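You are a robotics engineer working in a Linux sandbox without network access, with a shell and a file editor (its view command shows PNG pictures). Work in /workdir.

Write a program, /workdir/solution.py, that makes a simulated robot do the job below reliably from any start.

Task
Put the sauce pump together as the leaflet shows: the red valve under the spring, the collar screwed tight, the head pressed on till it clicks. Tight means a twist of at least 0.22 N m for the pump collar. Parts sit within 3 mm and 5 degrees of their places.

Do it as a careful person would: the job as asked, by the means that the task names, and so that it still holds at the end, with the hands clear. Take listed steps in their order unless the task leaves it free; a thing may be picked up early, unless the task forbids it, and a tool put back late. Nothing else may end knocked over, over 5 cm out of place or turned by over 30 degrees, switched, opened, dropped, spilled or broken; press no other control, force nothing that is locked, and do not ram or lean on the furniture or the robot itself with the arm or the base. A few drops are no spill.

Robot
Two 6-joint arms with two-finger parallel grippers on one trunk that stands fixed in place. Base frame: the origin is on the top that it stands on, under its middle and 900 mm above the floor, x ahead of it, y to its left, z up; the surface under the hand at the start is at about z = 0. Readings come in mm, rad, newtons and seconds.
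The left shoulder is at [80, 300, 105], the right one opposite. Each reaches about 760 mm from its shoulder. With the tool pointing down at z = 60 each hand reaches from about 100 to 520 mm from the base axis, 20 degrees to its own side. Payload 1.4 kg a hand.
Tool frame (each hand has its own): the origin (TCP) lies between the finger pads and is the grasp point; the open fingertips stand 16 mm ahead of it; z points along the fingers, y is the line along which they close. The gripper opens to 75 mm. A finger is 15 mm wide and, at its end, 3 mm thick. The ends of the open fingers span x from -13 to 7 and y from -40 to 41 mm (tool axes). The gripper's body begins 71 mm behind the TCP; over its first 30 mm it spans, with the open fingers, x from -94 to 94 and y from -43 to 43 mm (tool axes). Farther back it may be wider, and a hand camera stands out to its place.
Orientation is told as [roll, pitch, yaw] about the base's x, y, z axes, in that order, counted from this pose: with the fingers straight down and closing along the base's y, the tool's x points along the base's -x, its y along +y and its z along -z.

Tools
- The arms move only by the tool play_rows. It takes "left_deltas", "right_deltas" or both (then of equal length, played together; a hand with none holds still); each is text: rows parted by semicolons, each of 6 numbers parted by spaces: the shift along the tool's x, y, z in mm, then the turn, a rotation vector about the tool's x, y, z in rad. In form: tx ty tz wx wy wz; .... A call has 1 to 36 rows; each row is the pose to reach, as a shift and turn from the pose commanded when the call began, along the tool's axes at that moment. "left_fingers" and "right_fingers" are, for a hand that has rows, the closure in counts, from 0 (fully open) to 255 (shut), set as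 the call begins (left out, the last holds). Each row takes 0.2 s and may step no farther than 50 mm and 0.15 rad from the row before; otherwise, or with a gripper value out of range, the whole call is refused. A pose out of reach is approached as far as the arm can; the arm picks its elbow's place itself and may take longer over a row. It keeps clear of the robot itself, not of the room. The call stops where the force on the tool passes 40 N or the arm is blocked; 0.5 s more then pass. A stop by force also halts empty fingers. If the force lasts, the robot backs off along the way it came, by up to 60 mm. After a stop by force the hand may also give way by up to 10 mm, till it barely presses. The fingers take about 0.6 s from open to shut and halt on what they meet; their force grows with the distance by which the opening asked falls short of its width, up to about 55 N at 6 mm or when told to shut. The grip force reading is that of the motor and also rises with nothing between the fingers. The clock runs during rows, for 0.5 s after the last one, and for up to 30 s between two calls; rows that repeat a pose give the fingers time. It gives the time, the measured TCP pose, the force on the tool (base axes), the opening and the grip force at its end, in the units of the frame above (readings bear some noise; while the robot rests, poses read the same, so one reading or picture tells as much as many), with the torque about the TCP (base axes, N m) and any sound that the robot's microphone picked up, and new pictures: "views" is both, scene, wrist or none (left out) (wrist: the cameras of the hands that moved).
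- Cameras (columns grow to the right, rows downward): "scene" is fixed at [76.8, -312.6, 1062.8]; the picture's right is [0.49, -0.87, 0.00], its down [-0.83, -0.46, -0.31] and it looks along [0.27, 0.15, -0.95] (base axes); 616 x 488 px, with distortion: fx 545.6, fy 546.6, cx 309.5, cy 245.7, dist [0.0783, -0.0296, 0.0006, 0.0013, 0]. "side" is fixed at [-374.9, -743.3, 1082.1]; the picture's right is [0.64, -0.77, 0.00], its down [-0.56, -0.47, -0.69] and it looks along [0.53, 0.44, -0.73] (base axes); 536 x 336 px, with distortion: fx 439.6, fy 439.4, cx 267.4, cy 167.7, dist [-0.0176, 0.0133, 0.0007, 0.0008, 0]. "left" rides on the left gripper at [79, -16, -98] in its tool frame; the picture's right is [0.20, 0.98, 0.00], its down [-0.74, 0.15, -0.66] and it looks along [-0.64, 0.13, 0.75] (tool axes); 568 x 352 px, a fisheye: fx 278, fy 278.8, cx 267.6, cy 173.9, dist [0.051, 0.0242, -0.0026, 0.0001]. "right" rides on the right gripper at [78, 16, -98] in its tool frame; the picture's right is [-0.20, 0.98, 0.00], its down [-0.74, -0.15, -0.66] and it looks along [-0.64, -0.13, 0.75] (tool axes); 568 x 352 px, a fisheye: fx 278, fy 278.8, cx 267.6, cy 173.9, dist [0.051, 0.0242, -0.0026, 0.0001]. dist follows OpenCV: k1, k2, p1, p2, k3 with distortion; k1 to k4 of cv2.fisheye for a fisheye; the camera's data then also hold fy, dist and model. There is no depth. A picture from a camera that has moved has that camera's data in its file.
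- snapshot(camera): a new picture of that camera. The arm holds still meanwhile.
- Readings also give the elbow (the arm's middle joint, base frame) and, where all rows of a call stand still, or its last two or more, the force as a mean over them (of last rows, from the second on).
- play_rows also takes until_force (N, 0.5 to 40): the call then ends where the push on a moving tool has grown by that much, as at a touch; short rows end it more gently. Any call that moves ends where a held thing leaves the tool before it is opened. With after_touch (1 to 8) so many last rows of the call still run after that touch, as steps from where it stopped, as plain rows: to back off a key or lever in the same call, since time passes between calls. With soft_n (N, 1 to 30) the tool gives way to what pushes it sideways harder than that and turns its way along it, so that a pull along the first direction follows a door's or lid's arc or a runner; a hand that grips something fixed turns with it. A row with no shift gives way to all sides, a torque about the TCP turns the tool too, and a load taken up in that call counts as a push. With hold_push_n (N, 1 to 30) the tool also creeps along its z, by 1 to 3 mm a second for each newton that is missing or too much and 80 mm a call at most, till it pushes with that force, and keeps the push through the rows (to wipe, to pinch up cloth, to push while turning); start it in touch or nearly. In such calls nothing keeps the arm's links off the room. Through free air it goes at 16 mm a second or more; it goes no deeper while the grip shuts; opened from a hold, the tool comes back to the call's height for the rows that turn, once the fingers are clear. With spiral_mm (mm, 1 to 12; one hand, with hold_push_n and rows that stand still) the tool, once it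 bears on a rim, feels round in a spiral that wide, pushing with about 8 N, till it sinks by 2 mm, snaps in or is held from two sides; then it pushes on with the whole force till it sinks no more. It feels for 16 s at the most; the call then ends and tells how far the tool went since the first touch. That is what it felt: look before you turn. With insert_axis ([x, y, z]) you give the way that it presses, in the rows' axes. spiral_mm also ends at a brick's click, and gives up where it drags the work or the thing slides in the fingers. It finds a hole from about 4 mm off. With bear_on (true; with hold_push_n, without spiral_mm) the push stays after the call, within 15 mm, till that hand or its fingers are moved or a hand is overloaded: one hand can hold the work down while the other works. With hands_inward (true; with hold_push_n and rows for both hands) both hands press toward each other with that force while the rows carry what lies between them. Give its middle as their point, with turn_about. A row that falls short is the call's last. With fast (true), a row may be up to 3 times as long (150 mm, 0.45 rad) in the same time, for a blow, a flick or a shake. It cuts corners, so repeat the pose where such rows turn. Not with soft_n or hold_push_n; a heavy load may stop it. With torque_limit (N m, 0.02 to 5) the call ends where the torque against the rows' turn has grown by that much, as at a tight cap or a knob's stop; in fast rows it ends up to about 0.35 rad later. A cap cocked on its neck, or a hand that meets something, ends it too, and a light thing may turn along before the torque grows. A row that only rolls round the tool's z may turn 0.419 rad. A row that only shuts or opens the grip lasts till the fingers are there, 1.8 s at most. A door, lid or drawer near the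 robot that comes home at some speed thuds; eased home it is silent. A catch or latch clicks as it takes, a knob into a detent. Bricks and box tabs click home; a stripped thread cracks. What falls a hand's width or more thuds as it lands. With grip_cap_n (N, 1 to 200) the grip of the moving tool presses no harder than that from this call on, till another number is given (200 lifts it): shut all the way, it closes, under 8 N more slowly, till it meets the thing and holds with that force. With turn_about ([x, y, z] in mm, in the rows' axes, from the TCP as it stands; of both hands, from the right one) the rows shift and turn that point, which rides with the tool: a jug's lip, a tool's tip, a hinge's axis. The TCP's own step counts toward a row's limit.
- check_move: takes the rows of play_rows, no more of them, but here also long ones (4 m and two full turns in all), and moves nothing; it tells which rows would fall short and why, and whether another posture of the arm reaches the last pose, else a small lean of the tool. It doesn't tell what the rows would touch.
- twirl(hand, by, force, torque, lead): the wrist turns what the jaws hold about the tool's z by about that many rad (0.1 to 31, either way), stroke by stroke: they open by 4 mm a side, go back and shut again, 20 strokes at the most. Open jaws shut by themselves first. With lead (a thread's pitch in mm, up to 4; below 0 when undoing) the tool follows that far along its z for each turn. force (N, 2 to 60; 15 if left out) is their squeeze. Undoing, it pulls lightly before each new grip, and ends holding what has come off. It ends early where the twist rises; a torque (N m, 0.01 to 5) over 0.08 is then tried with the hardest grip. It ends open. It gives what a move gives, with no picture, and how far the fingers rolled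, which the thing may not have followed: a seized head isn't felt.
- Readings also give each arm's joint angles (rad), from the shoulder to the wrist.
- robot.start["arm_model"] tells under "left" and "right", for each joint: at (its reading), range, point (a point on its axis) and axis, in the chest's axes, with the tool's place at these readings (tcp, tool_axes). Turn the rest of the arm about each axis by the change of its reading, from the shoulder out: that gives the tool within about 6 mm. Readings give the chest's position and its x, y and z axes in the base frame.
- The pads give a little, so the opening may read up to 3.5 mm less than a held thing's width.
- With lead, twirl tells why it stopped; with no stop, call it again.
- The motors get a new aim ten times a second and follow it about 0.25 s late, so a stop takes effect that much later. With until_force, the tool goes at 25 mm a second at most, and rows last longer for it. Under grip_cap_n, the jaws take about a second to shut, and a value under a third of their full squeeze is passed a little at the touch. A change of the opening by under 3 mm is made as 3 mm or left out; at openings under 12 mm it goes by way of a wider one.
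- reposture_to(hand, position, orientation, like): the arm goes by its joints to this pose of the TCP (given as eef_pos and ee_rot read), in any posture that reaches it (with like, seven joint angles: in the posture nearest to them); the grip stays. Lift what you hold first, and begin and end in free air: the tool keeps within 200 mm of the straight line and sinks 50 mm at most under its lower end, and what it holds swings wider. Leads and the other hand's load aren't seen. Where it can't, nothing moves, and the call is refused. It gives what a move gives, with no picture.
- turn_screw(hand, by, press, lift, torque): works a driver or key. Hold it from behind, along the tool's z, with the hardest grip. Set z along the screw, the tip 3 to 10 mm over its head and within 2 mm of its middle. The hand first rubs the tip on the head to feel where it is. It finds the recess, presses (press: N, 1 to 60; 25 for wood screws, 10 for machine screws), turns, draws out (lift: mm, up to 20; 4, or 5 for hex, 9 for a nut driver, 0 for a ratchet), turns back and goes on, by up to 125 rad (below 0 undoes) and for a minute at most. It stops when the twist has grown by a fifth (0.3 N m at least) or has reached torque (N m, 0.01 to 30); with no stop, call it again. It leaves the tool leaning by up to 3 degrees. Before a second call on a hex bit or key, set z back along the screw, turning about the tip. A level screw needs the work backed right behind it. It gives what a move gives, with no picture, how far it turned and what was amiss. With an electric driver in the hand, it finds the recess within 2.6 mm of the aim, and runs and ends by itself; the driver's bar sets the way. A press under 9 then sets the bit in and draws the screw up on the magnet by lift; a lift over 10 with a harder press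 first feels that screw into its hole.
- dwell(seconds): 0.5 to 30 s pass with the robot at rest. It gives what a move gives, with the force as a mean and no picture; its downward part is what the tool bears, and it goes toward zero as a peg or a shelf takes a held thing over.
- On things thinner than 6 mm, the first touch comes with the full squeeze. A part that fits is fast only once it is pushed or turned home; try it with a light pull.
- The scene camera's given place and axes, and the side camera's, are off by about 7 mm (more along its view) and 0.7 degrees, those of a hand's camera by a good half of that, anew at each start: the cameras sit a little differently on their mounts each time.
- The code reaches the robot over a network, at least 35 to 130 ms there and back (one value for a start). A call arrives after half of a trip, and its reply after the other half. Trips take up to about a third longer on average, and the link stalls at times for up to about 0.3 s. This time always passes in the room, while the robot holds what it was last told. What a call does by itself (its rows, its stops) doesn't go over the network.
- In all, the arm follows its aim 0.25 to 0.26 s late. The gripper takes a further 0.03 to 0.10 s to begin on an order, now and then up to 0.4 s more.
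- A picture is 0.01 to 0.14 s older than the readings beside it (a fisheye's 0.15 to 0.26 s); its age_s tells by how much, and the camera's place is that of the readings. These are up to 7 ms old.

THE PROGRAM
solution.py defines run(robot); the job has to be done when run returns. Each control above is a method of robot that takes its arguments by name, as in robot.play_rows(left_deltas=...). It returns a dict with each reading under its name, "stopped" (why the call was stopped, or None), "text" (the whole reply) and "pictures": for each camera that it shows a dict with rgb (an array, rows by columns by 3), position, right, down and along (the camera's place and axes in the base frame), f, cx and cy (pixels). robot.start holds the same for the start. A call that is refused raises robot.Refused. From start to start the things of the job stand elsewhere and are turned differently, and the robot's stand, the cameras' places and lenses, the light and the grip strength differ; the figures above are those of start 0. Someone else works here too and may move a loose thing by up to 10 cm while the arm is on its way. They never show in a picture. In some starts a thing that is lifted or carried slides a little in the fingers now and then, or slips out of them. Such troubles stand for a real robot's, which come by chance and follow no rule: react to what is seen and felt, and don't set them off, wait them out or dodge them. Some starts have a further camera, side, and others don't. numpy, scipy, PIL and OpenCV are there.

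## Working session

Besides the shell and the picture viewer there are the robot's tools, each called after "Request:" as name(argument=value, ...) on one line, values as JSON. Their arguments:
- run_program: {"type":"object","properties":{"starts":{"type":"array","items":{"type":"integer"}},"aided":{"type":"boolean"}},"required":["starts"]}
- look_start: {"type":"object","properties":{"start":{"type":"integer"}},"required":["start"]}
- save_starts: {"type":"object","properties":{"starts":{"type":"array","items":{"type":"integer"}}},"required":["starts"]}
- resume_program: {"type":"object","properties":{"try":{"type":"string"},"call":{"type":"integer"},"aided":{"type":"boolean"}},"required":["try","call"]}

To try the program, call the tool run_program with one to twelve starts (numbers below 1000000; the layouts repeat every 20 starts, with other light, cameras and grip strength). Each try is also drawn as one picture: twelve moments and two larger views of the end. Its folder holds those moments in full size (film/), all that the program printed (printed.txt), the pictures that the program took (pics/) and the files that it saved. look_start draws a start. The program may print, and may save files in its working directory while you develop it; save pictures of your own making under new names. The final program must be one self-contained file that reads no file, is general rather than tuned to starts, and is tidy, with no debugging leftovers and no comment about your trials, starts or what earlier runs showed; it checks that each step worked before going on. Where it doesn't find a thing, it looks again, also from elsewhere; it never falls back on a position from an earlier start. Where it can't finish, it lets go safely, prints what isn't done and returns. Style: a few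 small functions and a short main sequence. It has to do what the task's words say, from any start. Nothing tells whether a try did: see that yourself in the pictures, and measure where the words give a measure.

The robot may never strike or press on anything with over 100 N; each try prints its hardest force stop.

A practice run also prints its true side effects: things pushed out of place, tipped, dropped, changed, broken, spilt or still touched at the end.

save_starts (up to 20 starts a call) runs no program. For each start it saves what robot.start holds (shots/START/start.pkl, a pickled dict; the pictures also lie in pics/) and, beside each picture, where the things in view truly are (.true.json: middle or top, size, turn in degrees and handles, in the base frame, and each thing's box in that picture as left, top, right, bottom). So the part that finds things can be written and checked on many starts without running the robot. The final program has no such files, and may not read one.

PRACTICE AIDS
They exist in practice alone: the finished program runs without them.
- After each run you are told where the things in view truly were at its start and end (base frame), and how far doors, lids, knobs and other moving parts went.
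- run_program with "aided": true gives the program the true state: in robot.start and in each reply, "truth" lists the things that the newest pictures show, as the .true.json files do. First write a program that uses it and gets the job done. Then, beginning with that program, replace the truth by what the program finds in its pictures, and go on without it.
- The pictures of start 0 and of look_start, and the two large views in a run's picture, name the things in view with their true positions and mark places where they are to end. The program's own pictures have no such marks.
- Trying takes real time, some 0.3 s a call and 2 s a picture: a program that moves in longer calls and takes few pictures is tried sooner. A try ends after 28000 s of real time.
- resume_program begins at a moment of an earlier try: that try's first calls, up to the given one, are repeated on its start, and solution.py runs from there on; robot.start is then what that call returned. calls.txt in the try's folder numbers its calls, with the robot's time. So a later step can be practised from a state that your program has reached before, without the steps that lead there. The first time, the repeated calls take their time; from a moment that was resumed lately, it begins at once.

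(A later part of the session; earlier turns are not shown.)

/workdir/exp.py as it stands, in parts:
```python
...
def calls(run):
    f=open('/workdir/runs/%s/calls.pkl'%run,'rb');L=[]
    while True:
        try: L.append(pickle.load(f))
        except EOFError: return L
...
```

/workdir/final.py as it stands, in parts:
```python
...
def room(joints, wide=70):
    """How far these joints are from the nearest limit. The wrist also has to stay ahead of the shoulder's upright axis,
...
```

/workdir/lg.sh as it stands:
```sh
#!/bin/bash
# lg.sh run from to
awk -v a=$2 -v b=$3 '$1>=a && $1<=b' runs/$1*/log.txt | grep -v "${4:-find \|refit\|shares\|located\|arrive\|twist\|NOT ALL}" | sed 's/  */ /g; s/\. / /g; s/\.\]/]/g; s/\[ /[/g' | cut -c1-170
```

```bash
cd /workdir && grep -n "TROUBLE\|STOP" runs/052_start241/log.txt | cut -c1-200; ./lg.sh 052_start241 60 260 | head -70
```

```text
142: 357    TROUBLE the lid does not go in
258: 730     STOP stopped in row 2 (right hand): the force on the tool passed its limit at 40 N (the readings are from after the stop); the commanded pose is now the me
259: 731     STOP stopped in row 4 (right hand): the force on the tool passed its limit at 48 N (the readings are from after the stop); the commanded pose is now the me
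319: 915      STOP stopped in row 16 (right hand): the torque grew by the amount asked; the commanded pose is now the measured one
 91 label [312 -68 63] t0 y-90 err [1.7 1.6 0.9] T t0 y-90
 91 FIRM True [312 -68 63] t0 y-90 err [1.7 1.6 0.9] T t0 y-90
 91 MOUNT lid cpu 97 t 254 mem 234
 91 BRING
 91 plan lid True right score 17.60 lean 25 h 23 end t0 [278 114 27] t0 y94 err [1.3 1.5 2 ] T t0 y-86
 95 approach right lid 0.55 [2 -0.8 0 ]
 100 closed 35.50 36.00
 106 watch d252 down 10 off-y 1
 108 sight crock 0.42/0.57 at [6.7 0.9 14.3] t1.4 y-179.9 dp [-0 -0.5 1.7] dt [1.2 -1.2 -0.1] TRUE [-7 -2 113] t1 dy0 
 112 sight crock 0.40/0.55 at [-2.7 1 4.6] t0.3 y179.5 dp [0 -0.1 -0.1] dt [-1.7 0.9 0.1] TRUE [2 -1 104] t1 dy0 
 115 sight crock 0.39/0.57 at [-3.7 -2.8 2.9] t0.9 y179.4 dp [0.3 -0.1 0 ] dt [-2.2 -4.1 0.2] TRUE [0 -2 103] t1 dy0 
 118 sight crock 0.39/0.63 at [0.2 -1.2 6 ] t0.8 y179.7 dp [-0 -0.1 0.3] dt [-0.5 -0.9 0.2] TRUE [-5 -4 106] t2 dy0 
 122 lower f7 left 6.7 maxF 10 [0.4 1 3.8] off [0.8 0.5]
 123 wiggle (3.5,) [1.4 0.4 0.5] [1.2 0.7 0.3]
 128 lower f7 left 7.1 maxF 8 [-0.9 0.4 -3.1] off [-0 1.2]
 129 wiggle (5,) [-0.2 2.1 -0.1] [-1.7 -2.9 -1.8]
 134 lower f7 left 6.2 maxF 9 [1.3 -0.4 0.1] off [-1.7 1 ]
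 136 sight crock 0.45/0.49 at [-0.8 -5.8 -0.6] t3.4 y178.5 dp [-0.7 -0.6 -0.7] dt [-1.1 -0 0.1] TRUE [-4 1 99] t3 dy-1 L [-4 1 99] t3 dy-1
 136 ENTER False
 141 sight crock 0.40/0.59 at [-0.1 0.5 4.1] t0.5 y178.6 dp [-0.3 -0.2 -0 ] dt [0.6 0.3 0.2] TRUE [-4 -6 104] t1 dy-1 
 147 lower f7 left 6.2 maxF 8 [1.3 0.4 1.1] off [2.1 -0.8]
 148 wiggle (3.5,) [2.4 0.3 -0.2] [-0.3 0.1 -0.1]
 153 lower f7 left 5.2 maxF 10 [-0.3 1.5 0.4] off [1.6 -0.7]
 154 wiggle (5,) [3.4 3.2 0.6] [0.3 -0.1 0.2]
 158 lower f7 left 4.5 maxF 9 [-3 0.8 3.3] off [1.2 0.9]
 160 sight crock 0.41/0.62 at [-6.3 -0.3 -1.1] t0.7 y178.6 dp [-0.3 -0.2 0.6] dt [4.8 2.3 0.1] TRUE [5 -1 99] t2 dy-1 L [5 -1 99] t2 dy-1
 160 ENTER False
 165 sight crock 0.41/0.55 at [-2.3 -2.5 4.7] t0.8 y-179.2 dp [0.1 -0.1 -0.3] dt [-2.9 -1.4 0.1] TRUE [-1 -1 105] t1 dy1 
 168 sight crock 0.44/0.55 at [-0.6 -2.5 4.6] t0.6 y-178.9 dp [0.2 0.1 0.3] dt [-0.7 -1.4 0.1] TRUE [-4 -3 105] t1 dy2 
 171 sight crock 0.43/0.56 at [-0.7 -2.2 5.2] t0.7 y-178.6 dp [0 -0.3 0.5] dt [0 -0.8 0.1] TRUE [-4 -4 105] t1 dy1 
 174 sight crock 0.44/0.61 at [-0 -0.6 3.6] t0.8 y-179.4 dp [0.1 -0.3 0.4] dt [-0.8 -1.9 0 ] TRUE [-5 -7 104] t1 dy1 
 181 lower f7 left 8.5 maxF 11 [0 0.5 -2.1] off [3.3 0.3]
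 182 wiggle (3.5,) [2.5 0.5 0.6] [-0.6 -0.8 -1.4]
 187 lower f7 left 5.9 maxF 9 [-1.5 -2.2 -2 ] off [1.6 -1.3]
 188 wiggle (5,) [2.8 -0.2 0.5] [1.3 0.7 -0.5]
 194 lower f7 left 7.2 maxF 9 [-0.6 -0.7 -2.8] off [5.6 0.4]
 196 sight crock 0.39/0.61 at [-12.2 4 1.4] t0.7 y179.6 dp [-0.5 -0.3 0.3] dt [4 4.7 0.1] TRUE [11 -7 102] t0 dy0 L [11 -7 102] t0 dy0
 196 ENTER False
 201 sight crock 0.40/0.62 at [-1.4 1.8 4.5] t0.4 y178.0 dp [-0 -0.2 0.1] dt [-1.5 0.7 0.2] TRUE [0 -4 105] t1 dy-2 
 204 sight crock 0.43/0.56 at [-2.2 -2 3.7] t0.6 y179.0 dp [0.3 0.1 0.3] dt [-2.6 -2.5 0 ] TRUE [-3 -4 104] t1 dy-1 
 207 sight crock 0.43/0.56 at [0.2 -0 5.7] t0.8 y178.9 dp [0 -0.3 0.4] dt [0.6 -1.1 0 ] TRUE [-5 -6 106] t2 dy-1 
 213 lower f7 left 8.2 maxF 7 [-1.5 -1.7 -3.8] off [2.9 1.2]
 214 wiggle (3.5,) [1.2 1.4 0.3] [0.7 -0.2 -2.1]
 220 lower f7 left 5.6 maxF 9 [-3.8 -3 1.2] off [0.5 1 ]
 221 wiggle (5,) [1.4 3.1 0.4] [-2.3 -0.6 -2.1]
 226 lower f7 left 5.3 maxF 9 [-3.1 -0.2 3.1] off [1 1.3]
 228 sight crock 0.39/0.54 at [-5.6 -4.4 -0.5] t0.8 y176.5 dp [-0.6 -0.5 0 ] dt [1.1 2.4 -0.1] TRUE [2 1 100] t0 dy-4 L [2 1 100] t0 dy-4
 228 ENTER False
 233 sight crock 0.43/0.51 at [-1.8 -2.8 4 ] t0.7 y-179.3 dp [0.4 -0.3 -0.2] dt [-0.6 -1.3 0.1] TRUE [-2 -3 104] t0 dy1 
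 236 sight crock 0.40/0.49 at [-0.8 -1 5.7] t0.4 y-179.4 dp [0.1 -0.4 0.4] dt [-0.2 -0.7 -0 ] TRUE [-3 -5 106] t1 dy0 
 242 lower f7 left 5.4 maxF 10 [-0.3 0.2 -0.9] off [0.8 0.2]
 243 wiggle (3.5,) [3.2 1.5 0.3] [-1.4 -2 -1.3]
 248 lower f7 left 6.4 maxF 8 [0.6 1.6 -1.8] off [3.4 -1.5]
 249 wiggle (5,) [2.1 1.5 0.2] [-0.3 -0.5 -2.4]
 255 lower f7 left 5.0 maxF 8 [-1.7 0.1 2.4] off [3.2 0.9]
 257 sight crock 0.38/0.58 at [-10.4 0.3 -0.7] t0.9 y179.4 dp [-0.4 -0.5 0.2] dt [3.5 3.5 -0 ] TRUE [8 -2 100] t0 dy0 L [8 -2 100] t0 dy0
 257 ENTER False
```

```bash
cd /workdir && cat > v.py <<'EOF'
from exp import *
L=calls('052_start244')
for n,name,k,r in L[38:]:
    if name=='snapshot': print(n,name,k);continue
    if name=='check_move': print(n,name,r['text'][:60]);continue
    q=np.delete(np.array(r['left_joint angles']),2)
    print(n,name,list(k)[0],np.array(r['left_eef_pos']),q,room(q).round(3) ,np.array(r['right_eef_pos']))
ims=[cv2.imread('runs/052_start241/s%04d_lid.jpg'%n) for n in (141,174,207)]
cv2.imwrite('v/a.png',cv2.resize(np.vstack(ims),None,fx=1.5,fy=1.5))
EOF
python v.py; ./lg.sh 052_start241 357 440 | head -30;  ./lg.sh 052_start241 690 760
```

```text
39 snapshot {'camera': 'right'}
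40 play_rows right_deltas [ 61.3 557.4 239.7] [-1.57 -0.18  1.53  1.36  1.57  0.  ] 0.172 [ 257.9 -358.8  233. ]
41 play_rows right_deltas [ 61.3 557.4 239.7] [-1.57 -0.18  1.53  1.36  1.57  0.  ] 0.172 [  59.7 -559.4  240.6]
42 snapshot {'camera': 'scene'}
43 check_move every row is in reach
44 play_rows right_deltas [ 61.5 557.2 239.7] [-1.57 -0.18  1.53  1.36  1.57  0.  ] 0.17 [ 272.2 -358.2  153.7]
45 snapshot {'camera': 'right'}
46 check_move every row is in reach
47 play_rows right_deltas [ 61.4 557.2 239.7] [-1.57 -0.18  1.53  1.36  1.57  0.  ] 0.17 [ 255.4 -233.3  152.1]
48 snapshot {'camera': 'right'}
49 check_move every row is in reach
50 play_rows right_deltas [ 61.5 557.1 239.6] [-1.57 -0.18  1.53  1.36  1.57  0.  ] 0.17 [ 272.8 -136.7  169.7]
51 snapshot {'camera': 'right'}
52 check_move every row is in reach
53 play_rows right_deltas [ 61.5 557.1 239.6] [-1.57 -0.18  1.53  1.36  1.57  0.  ] 0.17 [215.7  61.1 192.8]
54 snapshot {'camera': 'right'}
55 check_move every row is in reach
56 play_rows right_deltas [ 61.5 557.1 239.6] [-1.57 -0.18  1.53  1.36  1.57  0.  ] 0.17 [ 365.4 -391.4  210.7]
57 play_rows right_deltas [ 61.5 557.1 239.6] [-1.57 -0.18  1.53  1.36  1.57  0.  ] 0.17 [  61.1 -559.4  240.4]
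58 check_move every row is in reach
59 play_rows left_deltas [ 10.5 640.1 411.2] [-1.72 -0.06  0.94  1.21  1.57  0.07] 0.327 [  60.9 -559.2  241.1]
60 play_rows left_deltas [240.2 569.5 389.9] [-1.46  0.04  1.09  1.3   0.5   0.17] 0.231 [  60.9 -559.2  241.1]
61 play_rows left_deltas [522.9 323.6 519.2] [-0.04 -0.02  1.21  0.21  1.48 -0.51] 0.611 [  60.8 -559.1  241.2]
62 play_rows left_deltas [476.2 331.4 563.7] [ 0.22 -0.09  1.45 -0.26  2.09 -1.46] 0.596 [  60.8 -559.1  241.2]
63 play_rows left_deltas [468.2 139.9 200.6] [ 0.59 -0.11  2.23 -0.12  1.9  -1.58] 0.478 [  60.8 -559.   241.2]
64 snapshot {'camera': 'left'}
65 snapshot {'camera': 'scene'}
66 snapshot {'camera': 'left'}
67 snapshot {'camera': 'right'}
68 play_rows left_deltas [468.2 139.9 199.5] [ 0.59 -0.11  2.23 -0.12  1.9  -1.58] 0.476 [  60.7 -558.9  241.2]
69 play_rows right_deltas [468.2 139.9 199.4] [ 0.59 -0.11  2.23 -0.12  1.9  -1.58] 0.476 [  60.4 -558.9  241.2]
70 snapshot {'camera': 'scene'}
71 snapshot {'camera': 'left'}
72 snapshot {'camera': 'right'}
 357 TROUBLE the lid does not go in
 357 FREE_HANDS
 363 SET_DOWN
 376 lower f5 left 6.5 maxF 10 [-0.2 -3.2 1.9] off [-0.1 0.8]
 378 SURVEY
 407 BRING
 407 plan lid True left score 17.27 lean 25 h 23 end t0 [278 112 28] t1 y94 err [-0.3 1.4 3.3] T t0 y-86
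 411 approach left lid 0.62 [1.7 -0.3 -1.1]
 414 closed 35.00 36.00
 421 watch d218 down 15 off-y 2
 423 sight crock 0.41/0.54 at [0.1 -3.9 15.9] t0.5 y-179.5 dp [1 -0.5 -1 ] dt [0.5 0.4 0.1] TRUE [-1 3 115] t1 dy1 
 427 sight crock 0.43/0.52 at [-2.4 0.9 4.9] t0.8 y179.8 dp [0.5 0.2 0.4] dt [-2.2 0.6 -0.1] TRUE [1 0 105] t1 dy0 
 430 sight crock 0.44/0.51 at [-0.3 -0.3 5.1] t0.8 y-179.9 dp [0.1 0.2 0.4] dt [0.4 -0.3 -0 ] TRUE [-1 1 105] t1 dy0 
 435 lower f7 left 2.5 maxF 3 [-2 4.1 -2.5] off [0.8 -1.6]
 436 wiggle (3.5,) [0.9 1.8 -1.9] [-2.8 2.6 -2 ]
 437 lower f7 left 0.1 maxF 5 [0.3 -1.3 5.2] off [-0.1 0.1]
 439 sight crock 0.45/0.50 at [-0.8 1.1 -6.1] t0.5 y-179.9 dp [0 0.1 -0.1] dt [1.4 1.1 0.1] TRUE [0 -1 94] t0 dy0 L [0 -1 94] t0 dy0
 439 ENTER True
 693 watch d249 down 33 off-y 3
 695 sight barrel 0.32/0.58 at [1 2.8 25.5] t0.9 dp [1 0.3 2.3] dt [2.4 0 -0.9] TRUE [-3 -4 154] t1 dy-30 
 699 sight barrel 0.31/0.57 at [0.5 -1.7 19.8] t0.1 dp [0.3 -0.4 0.6] dt [0 -0.3 -0.8] TRUE [0 0 148] t0 dy-30 
 702 sight barrel 0.32/0.57 at [-0.3 -0.5 19.4] t0.2 dp [0.4 -0.4 0.3] dt [-0.3 -0.1 -0.1] TRUE [1 -1 148] t0 dy-30 
 715 lower f25 left -1.9 maxF 19 [0.4 0.7 -0.2] off [0.9 0.4]
 717 sight barrel 0.17/0.55 0.17/0.55 at [-1 -0.2 -12.6] t0.4 dp [0 0 0] dt [0.8 0.7 0.8] TRUE [1 -1 116] t1 dy-31 L [1 -1 94] t0 dy0
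 717 ENTER True
 730 STOP stopped in row 2 (right hand): the force on the tool passed its limit at 40 N (the readings are from after the stop); the commanded pose is now the me
 731 STOP stopped in row 4 (right hand): the force on the tool passed its limit at 48 N (the readings are from after the stop); the commanded pose is now the me
 732 lower f33 left 11.2 maxF 33 [-2.8 -3.2 17.6] off [0.2 1.3]
 736 watch d217 down 32 off-y 4
 738 INSPECT 0.23/0.55 0.23/0.55 [0.1 -0.1 102.1] t1.5 y149.9 TRUE [2 -1 102] t1 dy-30 L [1 -1 94] t0 dy0 crock 65] t0 y-90 err [4 0.4 2.6] T t0 y-90
 751 LID 0.42/0.46 [-1.5 0.5 96.2] t1.0 y-0.0 TRUE [1 -1 94] t0 dy0 stand 63] t0 y-90 err [1.2 0 0.9] T t0 y-90
 751 MOUNT collar cpu 156 t 1220 mem 282
 751 BRING
 751 plan collar True right score 16.91 lean 45 h 17 end t0 [294 -226 26] t0 y90 err [-2.3 1.2 1.2] T t0 y14
 754 approach right collar 0.56 [1.9 1.1 1.5]
 757 closed 45.00 46.00
```

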